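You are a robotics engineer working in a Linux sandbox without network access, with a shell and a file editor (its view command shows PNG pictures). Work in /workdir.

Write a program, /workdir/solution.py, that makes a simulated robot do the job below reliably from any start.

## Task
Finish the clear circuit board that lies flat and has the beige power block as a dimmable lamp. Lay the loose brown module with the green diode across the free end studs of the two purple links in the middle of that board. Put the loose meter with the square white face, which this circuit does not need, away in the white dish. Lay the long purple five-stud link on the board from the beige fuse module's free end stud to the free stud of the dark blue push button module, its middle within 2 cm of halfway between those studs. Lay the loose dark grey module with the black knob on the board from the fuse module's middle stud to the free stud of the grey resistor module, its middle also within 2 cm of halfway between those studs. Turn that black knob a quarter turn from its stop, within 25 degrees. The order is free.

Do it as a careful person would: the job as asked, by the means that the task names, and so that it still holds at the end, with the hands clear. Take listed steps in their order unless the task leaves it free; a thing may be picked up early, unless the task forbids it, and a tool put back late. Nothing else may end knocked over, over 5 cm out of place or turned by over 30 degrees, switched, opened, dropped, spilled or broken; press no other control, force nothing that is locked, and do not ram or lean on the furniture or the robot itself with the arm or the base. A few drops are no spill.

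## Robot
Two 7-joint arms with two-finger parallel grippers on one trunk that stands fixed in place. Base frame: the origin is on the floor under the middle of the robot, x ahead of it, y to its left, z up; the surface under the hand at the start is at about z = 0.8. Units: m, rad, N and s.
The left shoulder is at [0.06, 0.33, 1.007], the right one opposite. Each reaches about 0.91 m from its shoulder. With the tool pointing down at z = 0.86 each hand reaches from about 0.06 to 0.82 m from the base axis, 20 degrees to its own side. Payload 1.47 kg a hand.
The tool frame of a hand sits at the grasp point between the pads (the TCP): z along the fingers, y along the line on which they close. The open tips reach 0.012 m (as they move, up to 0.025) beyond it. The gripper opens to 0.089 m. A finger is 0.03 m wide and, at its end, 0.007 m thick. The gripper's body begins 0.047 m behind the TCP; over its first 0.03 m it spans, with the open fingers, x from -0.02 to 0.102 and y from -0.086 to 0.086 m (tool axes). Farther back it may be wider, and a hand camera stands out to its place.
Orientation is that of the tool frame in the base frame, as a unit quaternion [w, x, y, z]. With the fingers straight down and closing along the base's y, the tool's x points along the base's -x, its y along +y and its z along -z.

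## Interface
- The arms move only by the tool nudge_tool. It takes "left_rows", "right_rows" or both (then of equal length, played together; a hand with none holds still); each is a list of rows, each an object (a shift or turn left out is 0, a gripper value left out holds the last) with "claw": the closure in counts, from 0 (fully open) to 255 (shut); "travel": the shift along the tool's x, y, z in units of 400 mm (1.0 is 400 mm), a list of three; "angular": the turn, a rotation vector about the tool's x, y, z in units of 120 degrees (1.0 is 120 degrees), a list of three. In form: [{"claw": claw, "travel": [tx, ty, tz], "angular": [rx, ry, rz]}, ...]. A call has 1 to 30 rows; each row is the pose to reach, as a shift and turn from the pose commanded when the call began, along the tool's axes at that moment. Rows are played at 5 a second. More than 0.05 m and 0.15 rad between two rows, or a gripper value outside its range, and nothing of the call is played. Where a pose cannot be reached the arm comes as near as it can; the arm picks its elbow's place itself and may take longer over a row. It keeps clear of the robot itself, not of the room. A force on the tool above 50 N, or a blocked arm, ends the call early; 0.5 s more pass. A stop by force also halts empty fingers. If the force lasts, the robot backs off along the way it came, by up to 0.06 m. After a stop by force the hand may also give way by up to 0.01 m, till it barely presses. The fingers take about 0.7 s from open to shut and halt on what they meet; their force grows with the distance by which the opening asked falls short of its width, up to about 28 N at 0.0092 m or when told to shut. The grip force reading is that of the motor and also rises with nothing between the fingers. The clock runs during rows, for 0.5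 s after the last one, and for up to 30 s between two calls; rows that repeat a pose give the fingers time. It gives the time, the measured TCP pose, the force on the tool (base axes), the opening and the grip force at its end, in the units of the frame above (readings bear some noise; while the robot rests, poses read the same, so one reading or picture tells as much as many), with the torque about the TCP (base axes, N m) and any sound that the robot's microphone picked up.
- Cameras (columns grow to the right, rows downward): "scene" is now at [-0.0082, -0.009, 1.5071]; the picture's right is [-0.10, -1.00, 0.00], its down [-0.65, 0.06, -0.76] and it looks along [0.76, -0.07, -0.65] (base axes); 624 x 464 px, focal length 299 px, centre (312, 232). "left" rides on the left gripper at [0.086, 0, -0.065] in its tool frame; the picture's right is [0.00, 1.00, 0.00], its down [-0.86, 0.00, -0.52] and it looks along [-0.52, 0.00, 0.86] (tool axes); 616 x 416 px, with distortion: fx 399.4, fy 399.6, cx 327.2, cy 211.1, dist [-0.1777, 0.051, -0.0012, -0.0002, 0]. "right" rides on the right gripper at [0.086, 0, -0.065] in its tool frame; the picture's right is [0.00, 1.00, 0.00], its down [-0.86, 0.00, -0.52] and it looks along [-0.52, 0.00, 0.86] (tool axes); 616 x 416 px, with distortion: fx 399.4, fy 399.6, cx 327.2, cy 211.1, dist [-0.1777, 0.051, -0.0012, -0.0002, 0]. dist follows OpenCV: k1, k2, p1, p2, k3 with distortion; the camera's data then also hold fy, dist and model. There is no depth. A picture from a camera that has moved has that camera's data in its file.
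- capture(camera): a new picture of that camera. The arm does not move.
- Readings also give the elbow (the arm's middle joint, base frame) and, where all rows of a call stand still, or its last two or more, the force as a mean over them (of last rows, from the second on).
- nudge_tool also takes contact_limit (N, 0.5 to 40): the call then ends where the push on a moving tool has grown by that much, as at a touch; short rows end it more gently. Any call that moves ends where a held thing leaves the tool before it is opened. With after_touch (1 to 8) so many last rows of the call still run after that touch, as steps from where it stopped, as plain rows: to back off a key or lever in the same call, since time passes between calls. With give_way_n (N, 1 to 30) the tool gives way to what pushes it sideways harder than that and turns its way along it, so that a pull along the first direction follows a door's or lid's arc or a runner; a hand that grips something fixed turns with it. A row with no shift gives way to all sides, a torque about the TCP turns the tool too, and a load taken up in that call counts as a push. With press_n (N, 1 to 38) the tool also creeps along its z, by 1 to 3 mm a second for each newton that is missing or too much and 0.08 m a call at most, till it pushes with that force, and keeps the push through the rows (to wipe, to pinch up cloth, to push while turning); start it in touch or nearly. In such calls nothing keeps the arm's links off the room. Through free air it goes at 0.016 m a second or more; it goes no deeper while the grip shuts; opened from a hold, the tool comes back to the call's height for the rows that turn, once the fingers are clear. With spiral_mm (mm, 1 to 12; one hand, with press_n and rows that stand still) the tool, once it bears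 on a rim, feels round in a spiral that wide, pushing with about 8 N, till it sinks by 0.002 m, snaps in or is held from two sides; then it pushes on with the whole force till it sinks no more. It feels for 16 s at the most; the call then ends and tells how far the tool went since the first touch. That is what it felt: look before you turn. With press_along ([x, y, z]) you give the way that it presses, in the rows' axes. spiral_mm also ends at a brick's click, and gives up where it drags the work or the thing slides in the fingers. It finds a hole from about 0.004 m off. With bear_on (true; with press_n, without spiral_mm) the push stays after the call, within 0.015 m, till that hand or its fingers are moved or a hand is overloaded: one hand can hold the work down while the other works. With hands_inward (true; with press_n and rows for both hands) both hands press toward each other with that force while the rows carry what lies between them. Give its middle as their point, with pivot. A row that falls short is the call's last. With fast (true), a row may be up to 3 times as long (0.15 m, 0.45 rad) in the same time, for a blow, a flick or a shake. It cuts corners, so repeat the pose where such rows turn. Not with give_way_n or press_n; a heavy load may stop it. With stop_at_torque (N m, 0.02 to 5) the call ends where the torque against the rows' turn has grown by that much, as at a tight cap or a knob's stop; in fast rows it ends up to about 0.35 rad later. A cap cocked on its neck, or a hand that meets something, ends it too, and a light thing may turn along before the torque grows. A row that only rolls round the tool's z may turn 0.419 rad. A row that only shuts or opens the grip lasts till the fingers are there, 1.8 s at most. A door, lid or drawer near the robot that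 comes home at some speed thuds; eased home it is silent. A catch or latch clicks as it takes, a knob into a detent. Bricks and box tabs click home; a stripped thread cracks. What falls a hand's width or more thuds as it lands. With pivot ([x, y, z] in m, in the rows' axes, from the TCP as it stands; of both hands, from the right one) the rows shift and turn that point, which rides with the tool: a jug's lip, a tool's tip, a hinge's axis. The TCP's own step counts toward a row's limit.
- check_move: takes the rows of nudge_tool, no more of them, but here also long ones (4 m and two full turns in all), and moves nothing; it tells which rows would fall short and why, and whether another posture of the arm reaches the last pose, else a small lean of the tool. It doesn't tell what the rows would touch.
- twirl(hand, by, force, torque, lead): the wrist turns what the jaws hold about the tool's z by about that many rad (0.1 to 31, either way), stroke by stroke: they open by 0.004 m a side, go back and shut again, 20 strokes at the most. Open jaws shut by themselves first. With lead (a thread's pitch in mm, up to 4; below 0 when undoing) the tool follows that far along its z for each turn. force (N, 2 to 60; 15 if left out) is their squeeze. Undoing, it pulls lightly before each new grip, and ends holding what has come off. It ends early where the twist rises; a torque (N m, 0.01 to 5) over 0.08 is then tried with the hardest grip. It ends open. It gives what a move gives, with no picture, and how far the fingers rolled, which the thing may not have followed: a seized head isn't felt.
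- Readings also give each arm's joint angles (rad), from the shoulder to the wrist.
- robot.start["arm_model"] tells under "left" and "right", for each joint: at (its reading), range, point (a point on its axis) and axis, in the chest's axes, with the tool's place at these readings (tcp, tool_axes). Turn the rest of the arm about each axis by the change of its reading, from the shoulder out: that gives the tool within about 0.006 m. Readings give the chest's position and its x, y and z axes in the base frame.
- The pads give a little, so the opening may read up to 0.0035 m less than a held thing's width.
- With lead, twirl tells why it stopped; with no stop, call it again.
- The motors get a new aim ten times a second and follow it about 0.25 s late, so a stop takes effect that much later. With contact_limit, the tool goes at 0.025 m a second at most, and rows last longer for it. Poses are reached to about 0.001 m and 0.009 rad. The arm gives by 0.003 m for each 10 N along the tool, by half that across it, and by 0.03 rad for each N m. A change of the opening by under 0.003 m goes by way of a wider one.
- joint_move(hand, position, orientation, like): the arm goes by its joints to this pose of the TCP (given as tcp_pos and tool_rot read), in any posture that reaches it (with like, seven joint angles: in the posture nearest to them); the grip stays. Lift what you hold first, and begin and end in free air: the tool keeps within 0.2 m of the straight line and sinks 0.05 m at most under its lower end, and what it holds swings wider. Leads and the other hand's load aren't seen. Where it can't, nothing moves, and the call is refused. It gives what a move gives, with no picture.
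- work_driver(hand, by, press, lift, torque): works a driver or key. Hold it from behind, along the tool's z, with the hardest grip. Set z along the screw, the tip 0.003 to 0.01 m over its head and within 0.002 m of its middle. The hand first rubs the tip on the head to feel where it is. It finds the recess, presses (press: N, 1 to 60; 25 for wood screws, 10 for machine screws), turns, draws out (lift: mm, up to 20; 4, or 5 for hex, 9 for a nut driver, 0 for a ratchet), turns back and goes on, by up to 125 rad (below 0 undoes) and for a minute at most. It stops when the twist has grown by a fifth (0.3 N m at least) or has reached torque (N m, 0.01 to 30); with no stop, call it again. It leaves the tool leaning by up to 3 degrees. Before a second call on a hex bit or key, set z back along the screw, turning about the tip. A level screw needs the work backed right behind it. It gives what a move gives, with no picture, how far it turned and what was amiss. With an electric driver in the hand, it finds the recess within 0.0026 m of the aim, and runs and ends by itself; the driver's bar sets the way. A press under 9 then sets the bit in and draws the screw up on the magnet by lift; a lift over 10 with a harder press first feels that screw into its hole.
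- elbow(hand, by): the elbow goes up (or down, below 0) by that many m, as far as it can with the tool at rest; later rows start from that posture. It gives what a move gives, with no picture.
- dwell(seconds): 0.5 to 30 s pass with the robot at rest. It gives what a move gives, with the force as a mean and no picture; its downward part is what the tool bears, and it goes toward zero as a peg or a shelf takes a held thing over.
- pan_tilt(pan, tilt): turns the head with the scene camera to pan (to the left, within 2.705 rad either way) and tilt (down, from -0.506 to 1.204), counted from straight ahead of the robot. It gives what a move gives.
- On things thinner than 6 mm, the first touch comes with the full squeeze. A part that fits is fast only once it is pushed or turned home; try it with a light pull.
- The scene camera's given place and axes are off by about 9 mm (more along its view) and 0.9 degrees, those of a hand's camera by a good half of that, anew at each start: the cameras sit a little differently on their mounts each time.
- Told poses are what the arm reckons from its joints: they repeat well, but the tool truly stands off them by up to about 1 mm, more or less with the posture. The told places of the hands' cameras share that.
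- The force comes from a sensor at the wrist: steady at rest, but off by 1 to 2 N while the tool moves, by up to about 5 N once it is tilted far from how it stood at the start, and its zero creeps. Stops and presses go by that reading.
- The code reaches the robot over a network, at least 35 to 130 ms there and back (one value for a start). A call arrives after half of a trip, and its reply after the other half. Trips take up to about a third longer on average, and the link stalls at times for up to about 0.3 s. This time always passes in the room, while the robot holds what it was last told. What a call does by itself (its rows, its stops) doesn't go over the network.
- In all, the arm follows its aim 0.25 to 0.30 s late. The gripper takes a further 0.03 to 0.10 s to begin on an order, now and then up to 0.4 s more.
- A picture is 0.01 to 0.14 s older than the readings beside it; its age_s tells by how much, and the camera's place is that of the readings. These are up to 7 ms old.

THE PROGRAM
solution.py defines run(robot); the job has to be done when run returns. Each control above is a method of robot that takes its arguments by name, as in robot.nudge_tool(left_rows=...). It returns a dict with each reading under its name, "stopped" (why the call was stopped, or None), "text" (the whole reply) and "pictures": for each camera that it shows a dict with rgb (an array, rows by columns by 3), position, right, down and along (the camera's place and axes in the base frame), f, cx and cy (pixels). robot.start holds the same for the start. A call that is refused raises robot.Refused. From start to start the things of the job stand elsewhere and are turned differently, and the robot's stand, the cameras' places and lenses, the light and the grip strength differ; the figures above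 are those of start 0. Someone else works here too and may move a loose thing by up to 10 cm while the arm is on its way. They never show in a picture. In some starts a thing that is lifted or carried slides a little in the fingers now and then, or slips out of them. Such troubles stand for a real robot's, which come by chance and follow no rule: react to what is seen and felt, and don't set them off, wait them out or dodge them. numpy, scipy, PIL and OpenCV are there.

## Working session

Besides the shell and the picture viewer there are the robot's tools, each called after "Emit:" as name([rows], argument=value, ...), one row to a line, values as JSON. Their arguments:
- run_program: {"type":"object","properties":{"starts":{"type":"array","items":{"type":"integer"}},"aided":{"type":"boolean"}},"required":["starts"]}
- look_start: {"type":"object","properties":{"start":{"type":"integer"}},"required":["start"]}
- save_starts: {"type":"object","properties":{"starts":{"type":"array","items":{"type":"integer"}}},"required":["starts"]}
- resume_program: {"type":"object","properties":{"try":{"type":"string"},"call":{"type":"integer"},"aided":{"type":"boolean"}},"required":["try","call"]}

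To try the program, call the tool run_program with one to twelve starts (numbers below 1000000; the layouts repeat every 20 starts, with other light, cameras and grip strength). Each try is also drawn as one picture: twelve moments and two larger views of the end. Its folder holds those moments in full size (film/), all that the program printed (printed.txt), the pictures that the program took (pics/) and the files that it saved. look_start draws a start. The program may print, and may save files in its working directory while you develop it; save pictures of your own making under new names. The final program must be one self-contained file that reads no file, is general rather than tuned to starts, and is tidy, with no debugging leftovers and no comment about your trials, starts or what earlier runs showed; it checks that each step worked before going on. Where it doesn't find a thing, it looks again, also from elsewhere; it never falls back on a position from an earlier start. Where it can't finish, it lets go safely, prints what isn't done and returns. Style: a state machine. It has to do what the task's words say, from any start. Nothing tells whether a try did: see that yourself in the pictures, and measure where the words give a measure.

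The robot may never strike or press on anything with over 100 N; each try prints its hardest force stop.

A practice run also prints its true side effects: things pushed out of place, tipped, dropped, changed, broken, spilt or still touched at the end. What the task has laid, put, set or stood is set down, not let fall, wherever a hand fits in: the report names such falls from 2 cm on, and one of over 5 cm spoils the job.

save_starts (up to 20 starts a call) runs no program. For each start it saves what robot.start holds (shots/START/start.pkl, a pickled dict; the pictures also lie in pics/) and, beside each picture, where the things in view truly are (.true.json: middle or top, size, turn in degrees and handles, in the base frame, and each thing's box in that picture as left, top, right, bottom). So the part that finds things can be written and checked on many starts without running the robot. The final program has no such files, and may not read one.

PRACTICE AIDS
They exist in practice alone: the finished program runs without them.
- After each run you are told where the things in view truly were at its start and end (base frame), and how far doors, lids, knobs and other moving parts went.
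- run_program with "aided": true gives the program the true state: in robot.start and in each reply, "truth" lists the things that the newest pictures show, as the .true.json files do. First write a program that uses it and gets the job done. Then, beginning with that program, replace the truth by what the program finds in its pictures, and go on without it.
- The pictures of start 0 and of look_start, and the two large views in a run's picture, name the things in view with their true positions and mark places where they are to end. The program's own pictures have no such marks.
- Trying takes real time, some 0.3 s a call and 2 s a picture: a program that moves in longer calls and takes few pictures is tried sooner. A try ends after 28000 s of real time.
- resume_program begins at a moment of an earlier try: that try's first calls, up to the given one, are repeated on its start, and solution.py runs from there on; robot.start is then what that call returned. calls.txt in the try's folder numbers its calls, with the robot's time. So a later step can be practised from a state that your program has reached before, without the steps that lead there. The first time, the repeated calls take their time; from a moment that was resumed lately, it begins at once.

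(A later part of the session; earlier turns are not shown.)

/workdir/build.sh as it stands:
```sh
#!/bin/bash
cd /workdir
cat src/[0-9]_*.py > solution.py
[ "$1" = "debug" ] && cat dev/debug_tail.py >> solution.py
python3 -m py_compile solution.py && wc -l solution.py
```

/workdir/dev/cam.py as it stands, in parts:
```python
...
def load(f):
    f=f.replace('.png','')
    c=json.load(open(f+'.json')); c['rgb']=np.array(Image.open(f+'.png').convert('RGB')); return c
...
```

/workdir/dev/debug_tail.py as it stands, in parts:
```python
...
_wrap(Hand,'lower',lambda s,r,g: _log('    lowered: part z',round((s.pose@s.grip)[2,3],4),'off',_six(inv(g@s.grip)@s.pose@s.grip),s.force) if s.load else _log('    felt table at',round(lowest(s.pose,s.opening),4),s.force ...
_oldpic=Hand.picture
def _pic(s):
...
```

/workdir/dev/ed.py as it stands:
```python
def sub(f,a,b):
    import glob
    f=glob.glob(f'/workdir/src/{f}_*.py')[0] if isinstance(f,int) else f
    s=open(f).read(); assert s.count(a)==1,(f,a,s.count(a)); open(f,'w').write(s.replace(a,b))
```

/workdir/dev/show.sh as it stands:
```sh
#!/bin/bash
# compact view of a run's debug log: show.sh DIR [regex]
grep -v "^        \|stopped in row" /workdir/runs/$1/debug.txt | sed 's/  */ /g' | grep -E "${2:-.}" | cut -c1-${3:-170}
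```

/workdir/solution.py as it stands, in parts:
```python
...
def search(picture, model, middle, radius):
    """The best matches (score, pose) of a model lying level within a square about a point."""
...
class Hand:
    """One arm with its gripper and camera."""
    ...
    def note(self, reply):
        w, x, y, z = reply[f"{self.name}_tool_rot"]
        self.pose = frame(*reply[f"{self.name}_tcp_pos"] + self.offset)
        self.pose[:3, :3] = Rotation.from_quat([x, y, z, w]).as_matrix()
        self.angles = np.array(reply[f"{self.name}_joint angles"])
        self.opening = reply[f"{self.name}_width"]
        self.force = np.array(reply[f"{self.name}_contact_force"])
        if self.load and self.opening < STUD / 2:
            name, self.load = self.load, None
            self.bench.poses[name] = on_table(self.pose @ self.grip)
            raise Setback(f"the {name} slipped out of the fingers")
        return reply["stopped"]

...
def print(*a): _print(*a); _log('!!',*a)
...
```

```bash
cd /workdir/dev && for r in 331304 258686 311778; do echo "#### $r"; ./show.sh 032_start$r . 150 | grep -B9 -A18 '^!! CARRY' ; done; grep -c "locate .* False" ../runs/032_*/debug.txt; grep -h "swivel" ../runs/032_*/debug.txt
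```

```text
#### 331304
== plan link call 132 t=189.4 cpu=41
 pick right [ 0. 3.5 27.9 180. 0. 8. ] 0.021 
== approach link call 132 t=189.4 cpu=42
 [137] locate link True [ 798.1 -248. 800. 90.1 0. 0. ] home False 
== grasp link call 137 t=197.3 cpu=43
 felt table at 0.7997 [ 0. -0.2 0.4]
 pinched 0.0143 tool err [ 0.2 0. -0.5 -0.1 -0.3 -0.1] [-0.2 -0.3 0.1]
 [145] held link vs plan [ 0. 0.7 -0.5 -0.1 -0.2 -0.1] w 0.0143 off [ 95.9 -169.6 26.9 90.1 -0.5 -0.3]
== carry link call 145 t=209.3 cpu=43
!! CARRY: the link can't be set down there with this grip
== recover link call 145 t=209.3 cpu=43
== carry link call 145 t=209.3 cpu=43
== align link call 150 t=218.6 cpu=43
 [151] held link vs plan [ 0.2 0.5 -0.4 -0.1 -0.3 -0.2] w 0.0143 off [ 0.1 0.4 40.2 0. -0.4 0. ]
 [153] held link vs plan [ 0.3 0.5 -0.8 -0.1 -0.3 -0.2] w 0.0143 off [-0.2 -0.5 7.4 -0. 0.2 0. ]
== set_down link call 153 t=221.7 cpu=44
 lowered: part z 0.7994 off [-0.2 0.2 3.4 -0. 0.3 -0. ] [ 0.2 -0.7 0.5]
== find link call 156 t=228.3 cpu=44
 [160] locate link True [568.2 9.3 800. 0.2 0. 0. ] home False 
== plan link call 160 t=234.2 cpu=46
 pick right [-34. 0. 28.4 180. -10. 0. ] 0.028 
== approach link call 160 t=234.2 cpu=47
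 [164] locate link True [567.4 9.6 800. 0.2 0. 0. ] home False 
== grasp link call 164 t=241.9 cpu=48
 felt table at 0.8 [-0.2 -1.1 0.5]
 pinched 0.0141 tool err [ 0. -0. 0.2 -0.1 -0.1 -0.1] [-0.2 -0.6 -0.1]
 [172] held link vs plan [ 0.4 0.5 0.1 -0.1 -0.2 0. ] w 0.0141 off [ 0.4 0.5 40.3 0.1 -0.3 0.1]
== carry link call 172 t=254.3 cpu=49
#### 258686
 [128] locate link True [ 678.8 -5.5 813. -179.6 0. 0. ] home True 
== plan meter call 128 t=201.9 cpu=45
 pick right [-0. -3. 39.9 90. 20. 0. ] 0.051 
== approach meter call 128 t=201.9 cpu=45
 [133] locate meter True [ 791.8 -103.2 800. 90.2 0. 0. ] home False 
== grasp meter call 133 t=211.2 cpu=46
 pinched 0.037 tool err [-0. -0.4 0.3 -0.1 0.1 -0.1] [-0.5 0.2 -0.5]
 [139] held meter vs plan [-0.1 -0.6 -0.1 -0.2 0.3 -1.4] w 0.037 off [-112.7 98.4 26.8 -90. 0.3 -1.4]
== carry meter call 139 t=219.6 cpu=47
!! CARRY: the meter slipped out of the fingers
== recover meter call 140 t=221.6 cpu=47
== find meter call 141 t=222.7 cpu=47
 [145] locate meter True [ 761.5 -133.5 800. 84.1 0. 0. ] home False 
== plan meter call 145 t=228.7 cpu=47
 pick right [ -2. 0. 35.9 180. 30. 0. ] 0.043 
== approach meter call 145 t=228.7 cpu=48
 [151] locate meter True [ 761.5 -134.2 800. 83.9 0. 0. ] home False 
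== grasp meter call 151 t=236.7 cpu=49
 pinched 0.0287 tool err [ 0.3 -0.1 0.1 0.1 0.2 0.2] [-1.2 0.7 -0.8]
 [157] held meter vs plan [ 0.6 -0.1 -0.5 0.3 0.1 -0.1] w 0.0287 off [293.3 14.6 36. 35.4 0.2 -0.1]
== carry meter call 157 t=245.3 cpu=49
== align meter call 162 t=252.9 cpu=49
 [163] held meter vs plan [ 0.7 -0. -1.2 0.3 0.1 0. ] w 0.0287 off [ 0.1 -0.1 39.2 0.1 -0.1 0.1]
 [163] follow dish True sup 0.84 [ 579.2 -362.6 800. 48.6 0. 0. ] 
 [165] held meter vs plan [ 1. -0. -1. 0.3 -0.2 -0. ] w 0.0287 off [ 0.5 -0. 8.5 0. -0.3 0.1]
 [165] follow dish True sup 0.72 [ 579.6 -362.9 800. 48.7 0. 0. ] 
== set_down meter call 165 t=255.7 cpu=50
 lowered: part z 0.8031 off [-0.2 -0.3 3.6 -0. 0.1 -0.3] [1. 0.3 0. ]
#### 311778
== plan link call 97 t=157.0 cpu=37
 pick right [28. 0. 26.2 0. 0. 0. ] 0.028 
== approach link call 97 t=157.0 cpu=37
 [102] locate link True [ 636.8 -271.1 800. 90.1 0. 0. ] home False 
== grasp link call 102 t=164.1 cpu=39
 felt table at 0.8002 [ 0.2 -0.2 0.4]
 pinched 0.0141 tool err [ 0.1 -0.3 0.4 -0.1 -0.2 0. ] [0.3 0. 0.2]
 [110] held link vs plan [-1. -0.1 -0.2 0.2 -0.2 0.1] w 0.0141 off [ 87.3 -193.2 27.4 90.3 -0. 0.1]
== carry link call 110 t=176.5 cpu=39
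!! CARRY: the link slipped out of the fingers
== recover link call 111 t=178.8 cpu=39
== find link call 112 t=179.9 cpu=39
 [115] locate link True [ 609.8 -211.6 800. 56.4 0. 0. ] home False 
== plan link call 115 t=183.0 cpu=41
 pick right [28. 0. 26.2 0. 0. 0. ] 0.028 
== approach link call 115 t=183.0 cpu=41
 [118] locate link True [ 609.9 -211.4 800. 56.4 0. 0. ] home False 
== grasp link call 118 t=187.8 cpu=42
 felt table at 0.7998 [ 0. -0.1 0.7]
 pinched 0.0141 tool err [-0.5 0.4 0.2 -0.1 0. 0. ] [ 0.2 -0.5 0.2]
 [126] held link vs plan [-0.6 0.1 -0.1 -0.2 0.2 -0.2] w 0.0141 off [ 31.9 -104.9 26.9 56.3 0.3 -0.2]
== carry link call 126 t=200.6 cpu=43
== align link call 128 t=204.2 cpu=43
 [129] held link vs plan [-0.3 0.1 -0.2 -0.2 0.1 -0.1] w 0.0141 off [ 0.6 0.2 36.7 0.2 -0.2 -0.2]
 [129] follow board True sup 0.80 [647.4 -50.7 800. 0.1 0. 0. ] 
 [131] held link vs plan [-0.5 0.1 -0.1 -0.1 0.2 -0.1] w 0.0141 off [-0.7 0.3 8.5 -0.1 0.4 0.5]
 [131] follow board True sup 0.80 [647. -50.9 800. 0. 0. 0. ] 
== set_down link call 131 t=207.2 cpu=44
../runs/032_start150874/debug.txt:13
../runs/032_start190723/debug.txt:10
../runs/032_start253191/debug.txt:10
../runs/032_start258686/debug.txt:12
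../runs/032_start311778/debug.txt:12
../runs/032_start315275/debug.txt:12
../runs/032_start331304/debug.txt:14
../runs/032_start383201/debug.txt:12
../runs/032_start427227/debug.txt:10
../runs/032_start624269/debug.txt:10
../runs/032_start731312/debug.txt:10
../runs/032_start801357/debug.txt:12
```

View /workdir/runs/032_start331304/film.png

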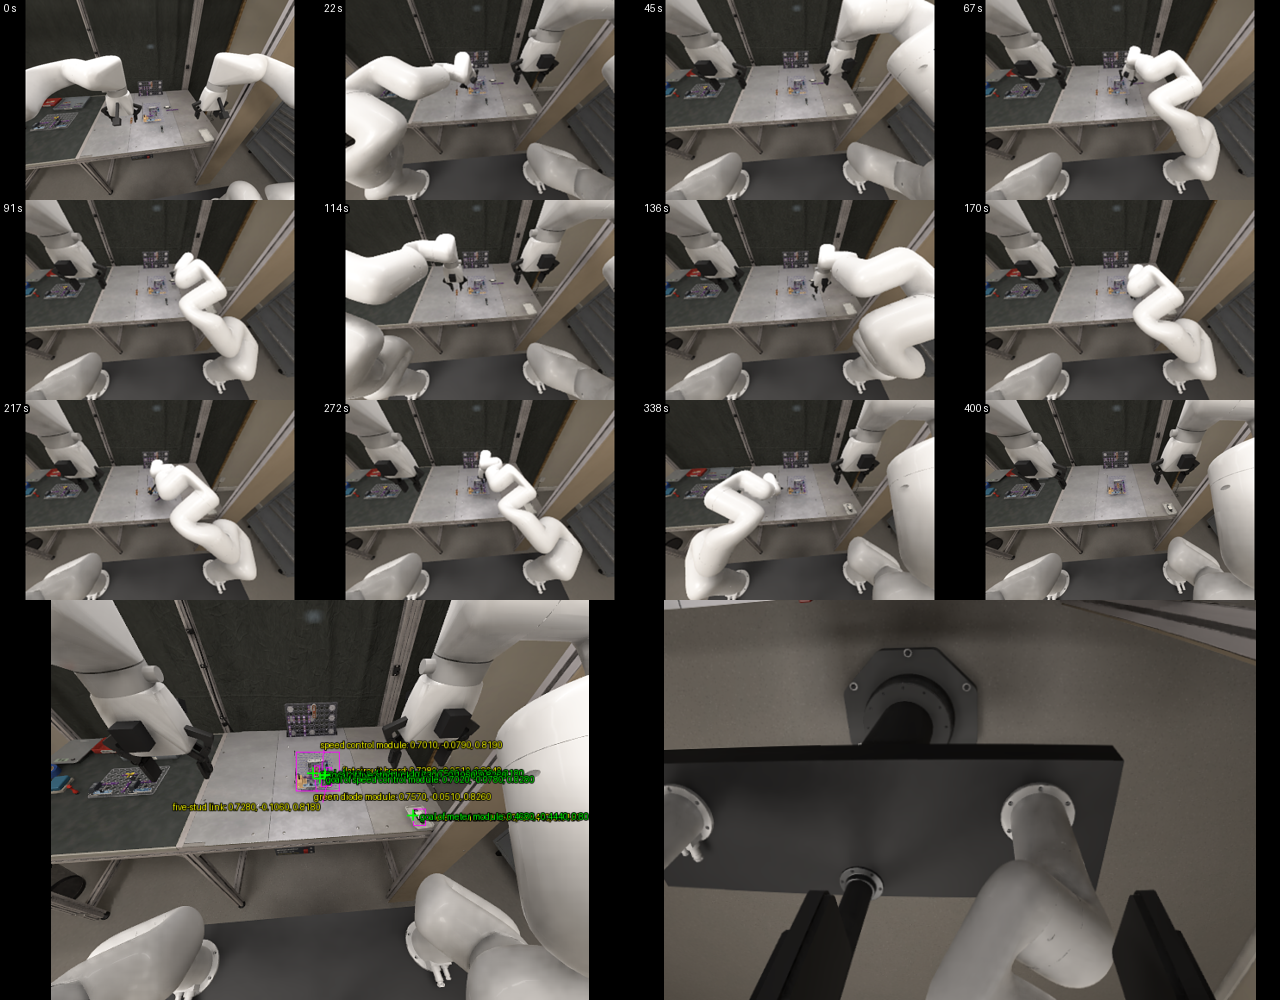

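```bash
cd /workdir && grep -cE "locate \w+ False" runs/032_*/debug.txt | tr '\n' ' '; echo; ./build.sh && awk 'length>120' solution.py | wc -l; python3 -m pyflakes solution.py 2>&1 | head; python3 - <<'E'
import re,ast,collections
s=open('/workdir/solution.py').read()
t=ast.parse(s); names=set()
for n in ast.walk(t):
    if isinstance(n,(ast.FunctionDef,ast.ClassDef)): names.add(n.name)
    if isinstance(n,ast.Name) and isinstance(n.ctx,ast.Store): names.add(n.id)
    if isinstance(n,ast.Attribute) and isinstance(n.ctx,ast.Store): names.add(n.attr)
    if isinstance(n,ast.alias): names.add(n.asname or n.name)
c=collections.Counter(re.findall(r'\w+',s))
print('used once:',[n for n in names if c[n]<2])
print([l for l in s.split('\n') if re.search(r'open\(|truth|pickle|\btrial|\bdebug|\blayout|print\(',l)])
E
cp solution.py dev/final_candidate.py; md5sum solution.py; python3 -c "
import random
random.seed(4242)
L=list(range(20)); random.shuffle(L)
for l in L+[4,7,6,15]: print(random.randrange(3,49999)*20+l,end=', ')"
```

```text
runs/032_start150874/debug.txt:2 runs/032_start190723/debug.txt:0 runs/032_start253191/debug.txt:0 runs/032_start258686/debug.txt:0 runs/032_start311778/debug.txt:0 runs/032_start315275/debug.txt:0 runs/032_start331304/debug.txt:0 runs/032_start383201/debug.txt:1 runs/032_start427227/debug.txt:0 runs/032_start624269/debug.txt:0 runs/032_start731312/debug.txt:0 runs/032_start801357/debug.txt:1 
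1495 solution.py
0
python3.13: No module named pyflakes
used once: ['align', 'approach', 'recover', 'survey', 'grasp', 'force', 'finish', 'turn_knob', 'set_down', 'plan', 'find', 'carry', 'choose']
['                print(f"{state.name}: {trouble}")', '        print("Not done: " + "; ".join(undone) if undone else "All parts are in place and the knob is set.")']
c585afd118aef97d7adbc34ae32123c5  solution.py
662986, 186271, 235774, 441629, 158923, 224779, 940861, 311655, 902550, 746737, 876087, 824788, 306382, 584078, 80065, 359576, 441072, 5360, 418124, 220573, 677364, 440767, 880986, 466095, 
```

```bash
cd /workdir/dev && python3 - <<'E'
from ed import sub
sub(6,'''        self.force = np.array(reply[f"{self.name}_contact_force"])
''','')
s=open('debug_tail.py').read()
s=s.replace("_oldpic=Hand.picture","Hand.force=property(lambda h: next(v[h.name+'_contact_force'] for n,k,v in _spy.log[::-1] if h.name+'_contact_force' in v))\n_oldpic=Hand.picture")
open('debug_tail.py','w').write(s)
E
for r in 150874 383201 801357; do echo "#### $r"; ./show.sh 032_start$r . 130 | grep -E -B3 -A3 'locate \w+ False' ; done; cd .. && ./build.sh && cp solution.py dev/final_candidate.py && md5sum solution.py
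```

```text
#### 150874
== plan link call 99 t=151.6 cpu=39
 pick right [ 34. -0. 28.4 180. 10. 0. ] 0.028 
== approach link call 99 t=151.6 cpu=39
 [104] locate link False
== find link call 104 t=158.9 cpu=40
 [108] locate link False
 [111] locate link True [ 648.7 -221.3 800. 91.6 0. 0. ] home False 
== plan link call 111 t=168.2 cpu=44
 pick right [-34. 0. 28.4 0. 10. 0. ] 0.028 
#### 383201
== plan link call 94 t=155.7 cpu=38
 pick right [37. 0. 26.2 0. 0. 0. ] 0.028 
== approach link call 94 t=155.7 cpu=38
 [99] locate link False
== find link call 99 t=162.7 cpu=40
 [103] locate link True [ 542.9 -246. 800. 84.4 0. 0. ] home False 
== plan link call 103 t=168.4 cpu=41
#### 801357
== plan link call 94 t=152.2 cpu=39
 pick right [28. 0. 26.2 0. 0. 0. ] 0.028 
== approach link call 94 t=152.2 cpu=39
 [99] locate link False
== find link call 99 t=159.0 cpu=40
 [102] locate link True [ 662. -232.9 800. 86. 0. 0. ] home False 
== plan link call 102 t=163.6 cpu=41
1494 solution.py
7244e23dca9444fed24f51eab4900671  solution.py
```

Emit:
run_program(starts=[662986,186271,235774,441629,158923,224779,940861,311655,902550,746737,876087,824788])

```text
start 662986: the program ran to its end; ended at 321 s after 217 calls; force stops 0; side effects: none; picture: runs/033_start662986/film.png
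truly, at the start (base frame, m): green diode module middle [0.667, 0.226, 0.805], turned 103.0 degrees; middle diode gap top [0.706, 0.049, 0.818], turned -90.0 degrees; meter module middle [0.792, -0.104, 0.809], turned -90.0 degrees; weighing dish top [0.579, -0.364, 0.802], turned 49.0 degrees; five-stud link middle [0.72, -0.178, 0.805], turned -90.0 degrees; flat circuit board middle [0.748, 0.049, 0.804], turned -90.0 degrees; speed control module middle [0.52, -0.01, 0.806], turned 0.0 degrees; speed knob middle [0.52, -0.01, 0.821], turned to 0.0 degrees (shut 0.0, open 180.0); reed switch module middle [0.651, 0.822, 0.817], turned -90.0 degrees; three-stud link middle [0.707, 0.822, 0.816], turned -90.0 degrees; battery block middle [0.679, 0.864, 0.816], turned -90.0 degrees; three-stud link middle [0.679, 0.906, 0.816], turned 0.0 degrees
truly, at the end (base frame, m): green diode module middle [0.708, 0.049, 0.826], turned 0.0 degrees; middle diode gap top [0.706, 0.049, 0.818], turned -90.0 degrees; meter module middle [0.579, -0.364, 0.813], turned -131.0 degrees; weighing dish top [0.579, -0.364, 0.802], turned 49.0 degrees; five-stud link middle [0.678, -0.007, 0.818], turned 0.0 degrees; flat circuit board middle [0.748, 0.049, 0.804], turned -90.0 degrees; speed control module middle [0.651, 0.021, 0.819], turned 0.0 degrees; speed knob middle [0.651, 0.021, 0.834], turned to 87.6 degrees (shut 0.0, open 180.0)
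truly, parts that move: speed knob turns from 0 (shut) to 180 (open) degrees: 0 at the start, 0 to 87.6 on the way, 87.6 at the end; supply switch turns from -12 (shut) to 12 (open) degrees: -12 at the start, -12 to -12 on the way, -12 at the end; slide switch slides from 0 (shut) to 6 (open) mm: 0 at the start, 0 to 0 on the way, 0 at the end; push button slides from 0 (shut) to 2 (open) mm: -0 at the start, -0 to -0 on the way, -0 at the end; meter needle turns from 0 (shut) to 95 (open) degrees: 0 at the start, 0 to 0.1 on the way, 0.1 at the end
All parts are in place and the knob is set.

start 186271: the program ran to its end; ended at 324 s after 209 calls; force stops 0; side effects: none; picture: runs/033_start186271/film.png
truly, at the start (base frame, m): green diode module middle [0.663, 0.131, 0.805], turned 64.0 degrees; middle diode gap top [0.706, -0.051, 0.818], turned -90.0 degrees; meter module middle [0.792, -0.204, 0.809], turned -90.0 degrees; weighing dish top [0.412, -0.308, 0.802], turned 173.0 degrees; five-stud link middle [0.742, -0.277, 0.805], turned -90.0 degrees; flat circuit board middle [0.748, -0.051, 0.804], turned -90.0 degrees; speed control module middle [0.52, -0.11, 0.806], turned 0.0 degrees; speed knob middle [0.52, -0.11, 0.821], turned to 0.0 degrees (shut 0.0, open 180.0); weighing dish middle [0.412, -0.308, 0.807], turned 173.0 degrees; fuse module middle [0.622, -0.079, 0.809], turned -90.0 degrees; slide switch middle [0.622, -0.02, 0.825], slid to 0.0 (shut 0.0, open 0.006); slide switch module middle [0.622, -0.023, 0.816], turned -90.0 degrees
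truly, at the end (base frame, m): green diode module middle [0.706, -0.051, 0.826], turned 0.0 degrees; middle diode gap top [0.706, -0.051, 0.818], turned -90.0 degrees; meter module middle [0.412, -0.307, 0.813], turned 173.0 degrees; weighing dish top [0.412, -0.308, 0.802], turned 173.0 degrees; five-stud link middle [0.678, -0.107, 0.818], turned -180.0 degrees; flat circuit board middle [0.748, -0.051, 0.804], turned -90.0 degrees; speed control module middle [0.65, -0.079, 0.819], turned 180.0 degrees; speed knob middle [0.65, -0.077, 0.834], turned to 89.7 degrees (shut 0.0, open 180.0); weighing dish middle [0.412, -0.308, 0.807], turned 173.0 degrees
truly, parts that move: speed knob turns from 0 (shut) to 180 (open) degrees: 0 at the start, 0 to 89.7 on the way, 89.7 at the end; slide switch slides from 0 (shut) to 6 (open) mm: 0 at the start, 0 to 0 on the way, 0 at the end; supply switch turns from -12 (shut) to 12 (open) degrees: -12 at the start, -12 to -12 on the way, -12 at the end; push button slides from 0 (shut) to 2 (open) mm: -0 at the start, -0 to -0 on the way, -0 at the end; meter needle turns from 0 (shut) to 95 (open) degrees: 0 at the start, 0 to 0.2 on the way, 0.1 at the end
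All parts are in place and the knob is set.

start 235774: the program ran to its end; ended at 305 s after 209 calls; force stops 0; side effects: none; picture: runs/033_start235774/film.png
truly, at the start (base frame, m): green diode module middle [0.651, 0.178, 0.805], turned 122.0 degrees; middle diode gap top [0.706, -0.001, 0.818], turned -90.0 degrees; meter module middle [0.792, -0.154, 0.809], turned -90.0 degrees; weighing dish top [0.512, -0.235, 0.802], turned -14.0 degrees; five-stud link middle [0.744, -0.211, 0.805], turned -90.0 degrees; flat circuit board middle [0.748, -0.001, 0.804], turned -90.0 degrees; speed control module middle [0.52, -0.06, 0.806], turned 0.0 degrees; speed knob middle [0.52, -0.06, 0.821], turned to 0.0 degrees (shut 0.0, open 180.0); weighing dish middle [0.512, -0.235, 0.807], turned -14.0 degrees
truly, at the end (base frame, m): green diode module middle [0.707, -0.001, 0.826], turned 0.0 degrees; middle diode gap top [0.706, -0.001, 0.818], turned -90.0 degrees; meter module middle [0.512, -0.235, 0.813], turned 166.0 degrees; weighing dish top [0.512, -0.235, 0.802], turned -14.0 degrees; five-stud link middle [0.678, -0.057, 0.818], turned 0.0 degrees; flat circuit board middle [0.748, -0.001, 0.804], turned -90.0 degrees; speed control module middle [0.65, -0.029, 0.819], turned -1.0 degrees; speed knob middle [0.65, -0.03, 0.834], turned to 89.4 degrees (shut 0.0, open 180.0)
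truly, parts that move: speed knob turns from 0 (shut) to 180 (open) degrees: 0 at the start, 0 to 89.4 on the way, 89.4 at the end; slide switch slides from 0 (shut) to 6 (open) mm: 0 at the start, 0 to 0 on the way, 0 at the end; supply switch turns from -12 (shut) to 12 (open) degrees: -12 at the start, -12 to -12 on the way, -12 at the end; push button slides from 0 (shut) to 2 (open) mm: -0 at the start, -0 to -0 on the way, -0 at the end; meter needle turns from 0 (shut) to 95 (open) degrees: 0 at the start, 0 to 0.1 on the way, 0 at the end
All parts are in place and the knob is set.

start 441629: the program ran to its end; ended at 295 s after 197 calls; force stops 0; side effects: none; picture: runs/033_start441629/film.png
truly, at the start (base frame, m): green diode module middle [0.6, 0.2, 0.805], turned 0.0 degrees; middle diode gap top [0.656, -0.001, 0.818], turned -90.0 degrees; meter module middle [0.742, -0.154, 0.809], turned -90.0 degrees; weighing dish top [0.474, -0.275, 0.802], turned 60.0 degrees; five-stud link middle [0.661, -0.179, 0.805], turned -90.0 degrees; flat circuit board middle [0.698, -0.001, 0.804], turned -90.0 degrees; speed control module middle [0.47, -0.06, 0.806], turned 0.0 degrees; speed knob middle [0.47, -0.06, 0.821], turned to 0.0 degrees (shut 0.0, open 180.0); weighing dish middle [0.474, -0.275, 0.807], turned 60.0 degrees; slide switch middle [0.572, 0.03, 0.825], slid to 0.0 (shut 0.0, open 0.006); power plug middle [0.606, 0.08, 0.839], turned -90.0 degrees; slide switch module middle [0.572, 0.027, 0.816], turned -90.0 degrees; power block middle [0.6, 0.069, 0.817], turned -90.0 degrees; fuse module middle [0.572, -0.029, 0.809], turned -90.0 degrees; three-stud link middle [0.628, 0.027, 0.816], turned -90.0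 degrees; clear spacer middle [0.628, -0.001, 0.809], turned -90.0 degrees
truly, at the end (base frame, m): green diode module middle [0.657, -0.001, 0.826], turned 0.0 degrees; middle diode gap top [0.656, -0.001, 0.818], turned -90.0 degrees; meter module middle [0.474, -0.274, 0.813], turned 60.0 degrees; weighing dish top [0.474, -0.275, 0.802], turned 60.0 degrees; five-stud link middle [0.629, -0.057, 0.818], turned -180.0 degrees; flat circuit board middle [0.698, -0.001, 0.804], turned -90.0 degrees; speed control module middle [0.601, -0.029, 0.819], turned 0.0 degrees; speed knob middle [0.601, -0.029, 0.834], turned to 87.8 degrees (shut 0.0, open 180.0); weighing dish middle [0.474, -0.275, 0.807], turned 60.0 degrees
truly, parts that move: speed knob turns from 0 (shut) to 180 (open) degrees: 0 at the start, 0 to 87.8 on the way, 87.8 at the end; slide switch slides from 0 (shut) to 6 (open) mm: 0 at the start, 0 to 0 on the way, 0 at the end; push button slides from 0 (shut) to 2 (open) mm: -0 at the start, -0 to -0 on the way, -0 at the end; meter needle turns from 0 (shut) to 95 (open) degrees: 0 at the start, 0 to 0 on the way, 0 at the end
All parts are in place and the knob is set.

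start 158923: the program ran to its end; ended at 311 s after 199 calls; force stops 0; side effects: none; picture: runs/033_start158923/film.png
truly, at the start (base frame, m): green diode module middle [0.613, 0.164, 0.805], turned 4.0 degrees; middle diode gap top [0.656, -0.051, 0.818], turned -90.0 degrees; meter module middle [0.742, -0.204, 0.809], turned -90.0 degrees; weighing dish top [0.359, -0.166, 0.802], turned -94.0 degrees; five-stud link middle [0.672, -0.24, 0.805], turned -90.0 degrees; flat circuit board middle [0.698, -0.051, 0.804], turned -90.0 degrees; speed control module middle [0.47, -0.11, 0.806], turned 0.0 degrees; speed knob middle [0.47, -0.11, 0.821], turned to 0.0 degrees (shut 0.0, open 180.0); weighing dish middle [0.359, -0.166, 0.807], turned -94.0 degrees; reed switch module middle [0.601, 0.722, 0.817], turned -90.0 degrees; three-stud link middle [0.657, 0.722, 0.816], turned -90.0 degrees; battery block middle [0.629, 0.764, 0.816], turned -90.0 degrees; three-stud link middle [0.629, 0.806, 0.816], turned 0.0 degrees; fuse module middle [0.572, -0.079, 0.809], turned -90.0 degrees
truly, at the end (base frame, m): green diode module middle [0.657, -0.051, 0.826], turned 0.0 degrees; middle diode gap top [0.656, -0.051, 0.818], turned -90.0 degrees; meter module middle [0.358, -0.166, 0.813], turned 85.0 degrees; weighing dish top [0.359, -0.166, 0.802], turned -94.0 degrees; five-stud link middle [0.629, -0.107, 0.818], turned 180.0 degrees; flat circuit board middle [0.698, -0.051, 0.804], turned -90.0 degrees; speed control module middle [0.6, -0.079, 0.819], turned -180.0 degrees; speed knob middle [0.6, -0.079, 0.834], turned to 87.8 degrees (shut 0.0, open 180.0); meter needle middle [0.363, -0.172, 0.821], turned to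 0.0 degrees (shut 0.0, open 95.0); weighing dish middle [0.359, -0.166, 0.807], turned -94.0 degrees
truly, parts that move: speed knob turns from 0 (shut) to 180 (open) degrees: 0 at the start, 0 to 87.9 on the way, 87.8 at the end; slide switch slides from 0 (shut) to 6 (open) mm: 0 at the start, 0 to 0 on the way, 0 at the end; push button slides from 0 (shut) to 2 (open) mm: -0 at the start, -0 to -0 on the way, -0 at the end; meter needle turns from 0 (shut) to 95 (open) degrees: 0 at the start, 0 to 0.1 on the way, 0 at the end
All parts are in place and the knob is set.

start 224779: the program ran to its end; ended at 315 s after 208 calls; force stops 0; side effects: none; picture: runs/033_start224779/film.png
truly, at the start (base frame, m): green diode module middle [0.55, 0.2, 0.805], turned 0.0 degrees; middle diode gap top [0.606, -0.001, 0.818], turned -90.0 degrees; meter module middle [0.692, -0.154, 0.809], turned -90.0 degrees; weighing dish top [0.379, -0.224, 0.802], turned 144.0 degrees; five-stud link middle [0.623, -0.175, 0.805], turned -90.0 degrees; flat circuit board middle [0.648, -0.001, 0.804], turned -90.0 degrees; speed control module middle [0.42, -0.06, 0.806], turned 0.0 degrees; speed knob middle [0.42, -0.06, 0.821], turned to 0.0 degrees (shut 0.0, open 180.0); weighing dish middle [0.379, -0.224, 0.807], turned 144.0 degrees; power plug middle [0.557, 0.08, 0.839], turned -90.0 degrees; slide switch middle [0.523, 0.03, 0.825], slid to 0.0 (shut 0.0, open 0.006); slide switch module middle [0.523, 0.027, 0.816], turned -90.0 degrees; power block middle [0.551, 0.069, 0.817], turned -90.0 degrees; fuse module middle [0.522, -0.029, 0.809], turned -90.0 degrees; three-stud link middle [0.579, 0.027, 0.816], turned -90.0 degrees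; clear spacer middle [0.578, -0.001, 0.809], turned -90.0 degrees
truly, at the end (base frame, m): green diode module middle [0.606, -0.001, 0.826], turned 0.0 degrees; middle diode gap top [0.607, -0.001, 0.818], turned -90.0 degrees; meter module middle [0.378, -0.224, 0.813], turned 145.0 degrees; weighing dish top [0.379, -0.224, 0.802], turned 144.0 degrees; five-stud link middle [0.579, -0.057, 0.818], turned 180.0 degrees; flat circuit board middle [0.649, -0.001, 0.804], turned -90.0 degrees; speed control module middle [0.551, -0.029, 0.819], turned 0.0 degrees; speed knob middle [0.551, -0.028, 0.834], turned to 88.0 degrees (shut 0.0, open 180.0); weighing dish middle [0.379, -0.224, 0.807], turned 144.0 degrees
truly, parts that move: speed knob turns from 0 (shut) to 180 (open) degrees: 0 at the start, 0 to 88 on the way, 88 at the end; slide switch slides from 0 (shut) to 6 (open) mm: 0 at the start, 0 to 0 on the way, 0 at the end; push button slides from 0 (shut) to 2 (open) mm: -0 at the start, -0 to -0 on the way, -0 at the end; meter needle turns from 0 (shut) to 95 (open) degrees: 0 at the start, 0 to 0 on the way, 0 at the end
All parts are in place and the knob is set.

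start 940861: the program ran to its end; ended at 348 s after 230 calls; force stops 0; side effects: none; picture: runs/033_start940861/film.png
truly, at the start (base frame, m): green diode module middle [0.51, 0.125, 0.805], turned -107.0 degrees; middle diode gap top [0.556, -0.051, 0.818], turned -90.0 degrees; meter module middle [0.642, -0.204, 0.809], turned -90.0 degrees; weighing dish top [0.416, -0.33, 0.802], turned -171.0 degrees; five-stud link middle [0.595, -0.242, 0.805], turned -90.0 degrees; flat circuit board middle [0.598, -0.051, 0.804], turned -90.0 degrees; speed control module middle [0.37, -0.11, 0.806], turned 0.0 degrees; speed knob middle [0.37, -0.11, 0.821], turned to 0.0 degrees (shut 0.0, open 180.0); power plug middle [0.507, 0.03, 0.839], turned -90.0 degrees; slide switch middle [0.472, -0.02, 0.825], slid to 0.0 (shut 0.0, open 0.006); slide switch module middle [0.472, -0.023, 0.816], turned -90.0 degrees; power block middle [0.501, 0.019, 0.817], turned -90.0 degrees; three-stud link middle [0.528, -0.023, 0.816], turned -90.0 degrees; fuse module middle [0.472, -0.079, 0.809], turned -90.0 degrees; two-stud link middle [0.542, -0.023, 0.809], turned 0.0 degrees; clear spacer middle [0.528, -0.051, 0.809], turned -90.0 degrees
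truly, at the end (base frame, m): green diode module middle [0.556, -0.051, 0.826], turned 0.0 degrees; middle diode gap top [0.556, -0.051, 0.818], turned -90.0 degrees; meter module middle [0.415, -0.329, 0.813], turned -171.0 degrees; weighing dish top [0.416, -0.33, 0.802], turned -171.0 degrees; five-stud link middle [0.528, -0.107, 0.818], turned 180.0 degrees; flat circuit board middle [0.598, -0.051, 0.804], turned -90.0 degrees; speed control module middle [0.501, -0.078, 0.819], turned -1.0 degrees; speed knob middle [0.501, -0.078, 0.834], turned to 91.2 degrees (shut 0.0, open 180.0); weighing dish middle [0.416, -0.33, 0.807], turned -171.0 degrees
truly, parts that move: speed knob turns from 0 (shut) to 180 (open) degrees: 0 at the start, 0 to 91.4 on the way, 91.2 at the end; slide switch slides from 0 (shut) to 6 (open) mm: 0 at the start, 0 to 0 on the way, 0 at the end; push button slides from 0 (shut) to 2 (open) mm: -0 at the start, -0 to -0 on the way, -0 at the end; meter needle turns from 0 (shut) to 95 (open) degrees: 0 at the start, 0 to 0.1 on the way, 0 at the end
CARRY: the diode slipped out of the fingers
All parts are in place and the knob is set.

start 311655: the program ran to its end; ended at 342 s after 225 calls; force stops 0; side effects: none; picture: runs/033_start311655/film.png
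truly, at the start (base frame, m): green diode module middle [0.646, 0.217, 0.805], turned 95.0 degrees; middle diode gap top [0.707, 0.049, 0.818], turned -90.0 degrees; meter module middle [0.792, -0.104, 0.809], turned -90.0 degrees; weighing dish top [0.521, -0.323, 0.802], turned -25.0 degrees; five-stud link middle [0.719, -0.178, 0.805], turned -90.0 degrees; flat circuit board middle [0.749, 0.049, 0.804], turned -90.0 degrees; speed control module middle [0.52, -0.01, 0.806], turned 0.0 degrees; speed knob middle [0.52, -0.01, 0.821], turned to 0.0 degrees (shut 0.0, open 180.0); slide switch middle [0.623, 0.08, 0.825], slid to 0.0 (shut 0.0, open 0.006); slide switch module middle [0.623, 0.077, 0.816], turned -90.0 degrees; power plug middle [0.657, 0.13, 0.839], turned -90.0 degrees; weighing dish middle [0.521, -0.323, 0.807], turned -25.0 degrees; fuse module middle [0.623, 0.021, 0.809], turned -90.0 degrees; power block middle [0.651, 0.119, 0.817], turned -90.0 degrees; supply switch middle [0.356, 0.116, 0.705], turned to -12.0 degrees (shut -12.0, open 12.0)
truly, at the end (base frame, m): green diode module middle [0.708, 0.049, 0.826], turned 0.0 degrees; middle diode gap top [0.707, 0.049, 0.818], turned -90.0 degrees; meter module middle [0.521, -0.324, 0.813], turned 155.0 degrees; weighing dish top [0.521, -0.323, 0.802], turned -25.0 degrees; five-stud link middle [0.678, -0.007, 0.818], turned 0.0 degrees; flat circuit board middle [0.749, 0.049, 0.804], turned -90.0 degrees; speed control module middle [0.651, 0.021, 0.819], turned 0.0 degrees; speed knob middle [0.651, 0.022, 0.834], turned to 87.7 degrees (shut 0.0, open 180.0)
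truly, parts that move: speed knob turns from 0 (shut) to 180 (open) degrees: 0 at the start, 0 to 87.7 on the way, 87.7 at the end; slide switch slides from 0 (shut) to 6 (open) mm: 0 at the start, 0 to 0 on the way, 0 at the end; supply switch turns from -12 (shut) to 12 (open) degrees: -12 at the start, -12 to -12 on the way, -12 at the end; push button slides from 0 (shut) to 2 (open) mm: -0 at the start, -0 to -0 on the way, -0 at the end; meter needle turns from 0 (shut) to 95 (open) degrees: 0 at the start, 0 to 0.3 on the way, 0.1 at the end
GRASP: the diode slipped out of the fingers
All parts are in place and the knob is set.

start 902550: the program ran to its end; ended at 310 s after 201 calls; force stops 0; side effects: none; picture: runs/033_start902550/film.png
truly, at the start (base frame, m): green diode module middle [0.533, 0.139, 0.805], turned -147.0 degrees; middle diode gap top [0.606, -0.051, 0.818], turned -90.0 degrees; meter module middle [0.692, -0.204, 0.809], turned -90.0 degrees; weighing dish top [0.303, -0.184, 0.802], turned 13.0 degrees; five-stud link middle [0.612, -0.283, 0.805], turned -90.0 degrees; flat circuit board middle [0.648, -0.051, 0.804], turned -90.0 degrees; speed control module middle [0.42, -0.11, 0.806], turned 0.0 degrees; speed knob middle [0.42, -0.11, 0.821], turned to 0.0 degrees (shut 0.0, open 180.0); weighing dish middle [0.303, -0.184, 0.807], turned 13.0 degrees; power plug middle [0.557, 0.03, 0.839], turned -90.0 degrees; slide switch middle [0.522, -0.02, 0.825], slid to 0.0 (shut 0.0, open 0.006); slide switch module middle [0.522, -0.023, 0.816], turned -90.0 degrees; power block middle [0.551, 0.019, 0.817], turned -90.0 degrees; fuse module middle [0.522, -0.079, 0.809], turned -90.0 degrees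; three-stud link middle [0.578, -0.023, 0.816], turned -90.0 degrees; two-stud link middle [0.592, -0.023, 0.809], turned 0.0 degrees
truly, at the end (base frame, m): green diode module middle [0.607, -0.051, 0.826], turned 0.0 degrees; middle diode gap top [0.606, -0.051, 0.818], turned -90.0 degrees; meter module middle [0.304, -0.184, 0.813], turned 13.0 degrees; weighing dish top [0.303, -0.184, 0.802], turned 13.0 degrees; five-stud link middle [0.579, -0.107, 0.818], turned -180.0 degrees; flat circuit board middle [0.648, -0.051, 0.804], turned -90.0 degrees; speed control module middle [0.551, -0.079, 0.819], turned 0.0 degrees; speed knob middle [0.551, -0.082, 0.834], turned to 88.8 degrees (shut 0.0, open 180.0); weighing dish middle [0.303, -0.184, 0.807], turned 13.0 degrees
truly, parts that move: speed knob turns from 0 (shut) to 180 (open) degrees: 0 at the start, 0 to 88.8 on the way, 88.8 at the end; slide switch slides from 0 (shut) to 6 (open) mm: 0 at the start, 0 to 0 on the way, 0 at the end; push button slides from 0 (shut) to 2 (open) mm: -0 at the start, -0 to -0 on the way, -0 at the end; supply switch turns from -12 (shut) to 12 (open) degrees: -12 at the start, -12 to -12 on the way, -12 at the end; meter needle turns from 0 (shut) to 95 (open) degrees: 0 at the start, 0 to 0 on the way, 0 at the end
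All parts are in place and the knob is set.

start 746737: the program ran to its end; ended at 300 s after 194 calls; force stops 0; side effects: none; picture: runs/033_start746737/film.png
truly, at the start (base frame, m): green diode module middle [0.544, 0.19, 0.805], turned 114.0 degrees; middle diode gap top [0.606, -0.001, 0.818], turned -90.0 degrees; meter module middle [0.692, -0.154, 0.809], turned -90.0 degrees; weighing dish top [0.479, -0.18, 0.802], turned 178.0 degrees; five-stud link middle [0.629, -0.185, 0.805], turned -90.0 degrees; flat circuit board middle [0.648, -0.001, 0.804], turned -90.0 degrees; speed control module middle [0.42, -0.06, 0.806], turned 0.0 degrees; speed knob middle [0.42, -0.06, 0.821], turned to 0.0 degrees (shut 0.0, open 180.0); weighing dish middle [0.479, -0.18, 0.807], turned 178.0 degrees; fuse module middle [0.522, -0.029, 0.809], turned -90.0 degrees; power plug middle [0.557, 0.08, 0.839], turned -90.0 degrees; slide switch middle [0.523, 0.03, 0.825], slid to 0.0 (shut 0.0, open 0.006); slide switch module middle [0.523, 0.027, 0.816], turned -90.0 degrees; power block middle [0.551, 0.069, 0.817], turned -90.0 degrees; clear spacer middle [0.578, -0.001, 0.809], turned -90.0 degrees; resistor module middle [0.606, -0.029, 0.81], turned 180.0 degrees
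truly, at the end (base frame, m): green diode module middle [0.607, -0.001, 0.826], turned 0.0 degrees; middle diode gap top [0.607, -0.001, 0.818], turned -90.0 degrees; meter module middle [0.48, -0.18, 0.813], turned 178.0 degrees; weighing dish top [0.479, -0.18, 0.802], turned 178.0 degrees; five-stud link middle [0.579, -0.058, 0.818], turned -180.0 degrees; flat circuit board middle [0.649, -0.001, 0.804], turned -90.0 degrees; speed control module middle [0.551, -0.029, 0.819], turned 0.0 degrees; speed knob middle [0.551, -0.032, 0.834], turned to 89.8 degrees (shut 0.0, open 180.0); meter needle middle [0.485, -0.175, 0.821], turned to 0.0 degrees (shut 0.0, open 95.0); weighing dish middle [0.479, -0.18, 0.807], turned 178.0 degrees
truly, parts that move: speed knob turns from 0 (shut) to 180 (open) degrees: 0 at the start, 0 to 89.8 on the way, 89.8 at the end; slide switch slides from 0 (shut) to 6 (open) mm: 0 at the start, 0 to 0 on the way, 0 at the end; push button slides from 0 (shut) to 2 (open) mm: -0 at the start, -0 to -0 on the way, -0 at the end; meter needle turns from 0 (shut) to 95 (open) degrees: 0 at the start, 0 to 0 on the way, 0 at the end
All parts are in place and the knob is set.

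start 876087: the program ran to its end; ended at 325 s after 212 calls; force stops 0; side effects: none; picture: runs/033_start876087/film.png
truly, at the start (base frame, m): green diode module middle [0.698, 0.066, 0.805], turned 92.0 degrees; middle diode gap top [0.756, -0.101, 0.818], turned -90.0 degrees; meter module middle [0.842, -0.254, 0.809], turned -90.0 degrees; weighing dish top [0.538, -0.296, 0.802], turned 164.0 degrees; five-stud link middle [0.78, -0.32, 0.805], turned -90.0 degrees; flat circuit board middle [0.798, -0.101, 0.804], turned -90.0 degrees; speed control module middle [0.57, -0.16, 0.806], turned 0.0 degrees; speed knob middle [0.57, -0.16, 0.821], turned to 0.0 degrees (shut 0.0, open 180.0); power plug middle [0.706, -0.02, 0.839], turned -90.0 degrees; slide switch middle [0.672, -0.07, 0.825], slid to 0.0 (shut 0.0, open 0.006); slide switch module middle [0.672, -0.073, 0.816], turned -90.0 degrees; power block middle [0.7, -0.031, 0.817], turned -90.0 degrees; three-stud link middle [0.728, -0.073, 0.816], turned -90.0 degrees; fuse module middle [0.672, -0.129, 0.809], turned -90.0 degrees; two-stud link middle [0.742, -0.073, 0.809], turned 0.0 degrees; clear spacer middle [0.728, -0.101, 0.809], turned -90.0 degrees
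truly, at the end (base frame, m): green diode module middle [0.757, -0.099, 0.826], turned 0.0 degrees; middle diode gap top [0.757, -0.1, 0.818], turned -90.0 degrees; meter module middle [0.538, -0.296, 0.813], turned 164.0 degrees; weighing dish top [0.538, -0.296, 0.802], turned 164.0 degrees; five-stud link middle [0.729, -0.155, 0.818], turned 0.0 degrees; flat circuit board middle [0.799, -0.1, 0.804], turned -90.0 degrees; speed control module middle [0.701, -0.127, 0.819], turned 1.0 degrees
truly, parts that move: speed knob turns from 0 (shut) to 180 (open) degrees: 0 at the start, 0 to 89.8 on the way, 89.8 at the end; slide switch slides from 0 (shut) to 6 (open) mm: 0 at the start, 0 to 0 on the way, 0 at the end; push button slides from 0 (shut) to 2 (open) mm: -0 at the start, -0 to -0 on the way, -0 at the end; meter needle turns from 0 (shut) to 95 (open) degrees: 0 at the start, 0 to 0.1 on the way, 0.1 at the end
CARRY: the link slipped out of the fingers
All parts are in place and the knob is set.

start 824788: the program ran to its end; ended at 292 s after 200 calls; force stops 0; side effects: none; picture: runs/033_start824788/film.png
truly, at the start (base frame, m): green diode module middle [0.564, 0.167, 0.805], turned 92.0 degrees; middle diode gap top [0.606, -0.051, 0.818], turned -90.0 degrees; meter module middle [0.692, -0.204, 0.809], turned -90.0 degrees; weighing dish top [0.354, -0.264, 0.802], turned -85.0 degrees; five-stud link middle [0.63, -0.27, 0.805], turned -90.0 degrees; flat circuit board middle [0.648, -0.051, 0.804], turned -90.0 degrees; speed control module middle [0.42, -0.11, 0.806], turned 0.0 degrees; speed knob middle [0.42, -0.11, 0.821], turned to 0.0 degrees (shut 0.0, open 180.0); weighing dish middle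 [0.354, -0.264, 0.807], turned -85.0 degrees; power plug middle [0.556, 0.03, 0.839], turned -90.0 degrees; slide switch middle [0.522, -0.02, 0.825], slid to 0.0 (shut 0.0, open 0.006); fuse module middle [0.522, -0.079, 0.809], turned -90.0 degrees; slide switch module middle [0.522, -0.023, 0.816], turned -90.0 degrees; power block middle [0.55, 0.019, 0.817], turned -90.0 degrees; three-stud link middle [0.578, -0.023, 0.816], turned -90.0 degrees; clear spacer middle [0.578, -0.051, 0.809], turned -90.0 degrees
truly, at the end (base frame, m): green diode module middle [0.607, -0.051, 0.826], turned 0.0 degrees; middle diode gap top [0.606, -0.051, 0.818], turned -90.0 degrees; meter module middle [0.354, -0.264, 0.813], turned -85.0 degrees; weighing dish top [0.354, -0.264, 0.802], turned -85.0 degrees; five-stud link middle [0.579, -0.107, 0.818], turned -180.0 degrees; flat circuit board middle [0.648, -0.051, 0.804], turned -90.0 degrees; speed control module middle [0.551, -0.079, 0.819], turned 0.0 degrees; speed knob middle [0.551, -0.081, 0.834], turned to 88.3 degrees (shut 0.0, open 180.0); weighing dish middle [0.354, -0.264, 0.807], turned -85.0 degrees
truly, parts that move: speed knob turns from 0 (shut) to 180 (open) degrees: 0 at the start, 0 to 88.3 on the way, 88.3 at the end; slide switch slides from 0 (shut) to 6 (open) mm: 0 at the start, 0 to 0 on the way, 0 at the end; push button slides from 0 (shut) to 2 (open) mm: -0 at the start, -0 to -0 on the way, -0 at the end; meter needle turns from 0 (shut) to 95 (open) degrees: 0 at the start, 0 to 0 on the way, 0 at the end
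All parts are in place and the knob is set.
```

```bash
cd /workdir/dev && ./show.sh 032_start427227 "calibrate|follow board|== grasp|== turn" 130; python3 - <<'E'
import pickle,glob,numpy as np
for d in sorted(glob.glob('/workdir/runs/0*_start*')):
    s=int(d.split('start')[1].split('_')[0])
    if s%20!=7: continue
    try: log=pickle.load(open(d+'/log.pkl','rb'))
    except Exception: continue
    out=[]
    for n,k,v in log:
        if k=='pic' and 'flat circuit board' in v['truth']:
            c=tuple(np.round(np.array(v['truth']['flat circuit board']['centre'][:2])*1000,1).tolist())
            if not out or out[-1][-1]!=c: out.append((n,v['state'],v['part'],c))
    if out: print(d.split('/')[-1],out)
E
```

```text
 [19] calibrate left True [ 4.3 7.9 -10.8 0.2 0.1 0. ] [ 796.9 -100.9 800. 0.2 0. 0. ] 
 [40] calibrate right True [ 3.2 -4.4 1.8 -0. 0.1 0.1] [ 800.7 -101.7 800. -0.2 0. 0. ] 
== turn_knob dimmer call 65 t=98.7 cpu=31
== grasp dimmer call 77 t=120.5 cpu=34
 [88] follow board True sup 0.76 [ 800. -101.6 800. -0.2 0. 0. ] 
 [90] follow board True sup 0.74 [ 799.8 -101.9 800. -0.2 0. 0. ] 
 [92] follow board True sup 0.76 [ 799.7 -101.8 800. -0.2 0. 0. ] 
== grasp link call 103 t=156.8 cpu=41
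 [116] follow board True sup 0.70 [ 800.8 -101.7 800. -0.2 0. 0. ] 
 [118] follow board True sup 0.61 [ 800.5 -101.8 800. -0.2 0. 0. ] 
== grasp meter call 131 t=205.3 cpu=46
== grasp diode call 160 t=248.2 cpu=50
 [174] follow board True sup 0.85 [ 800.9 -101.1 800. -0.5 0. 0. ] 
 [176] follow board True sup 0.82 [ 800.5 -101.1 800. -0.4 0. 0. ] 
009_start7 [(13, 'survey', None, (798.0, -101.0)), (159, 'find', 'link', (799.0, -100.0))]
014_start7 [(14, 'survey', None, (798.0, -101.0))]
015_start7 [(14, 'survey', None, (798.0, -101.0))]
017_start27 [(14, 'survey', None, (798.0, -101.0))]
029_start7 [(14, 'survey', None, (798.0, -101.0))]
030_start7 [(14, 'survey', None, (798.0, -101.0))]
031_start27 [(14, 'survey', None, (798.0, -101.0))]
```

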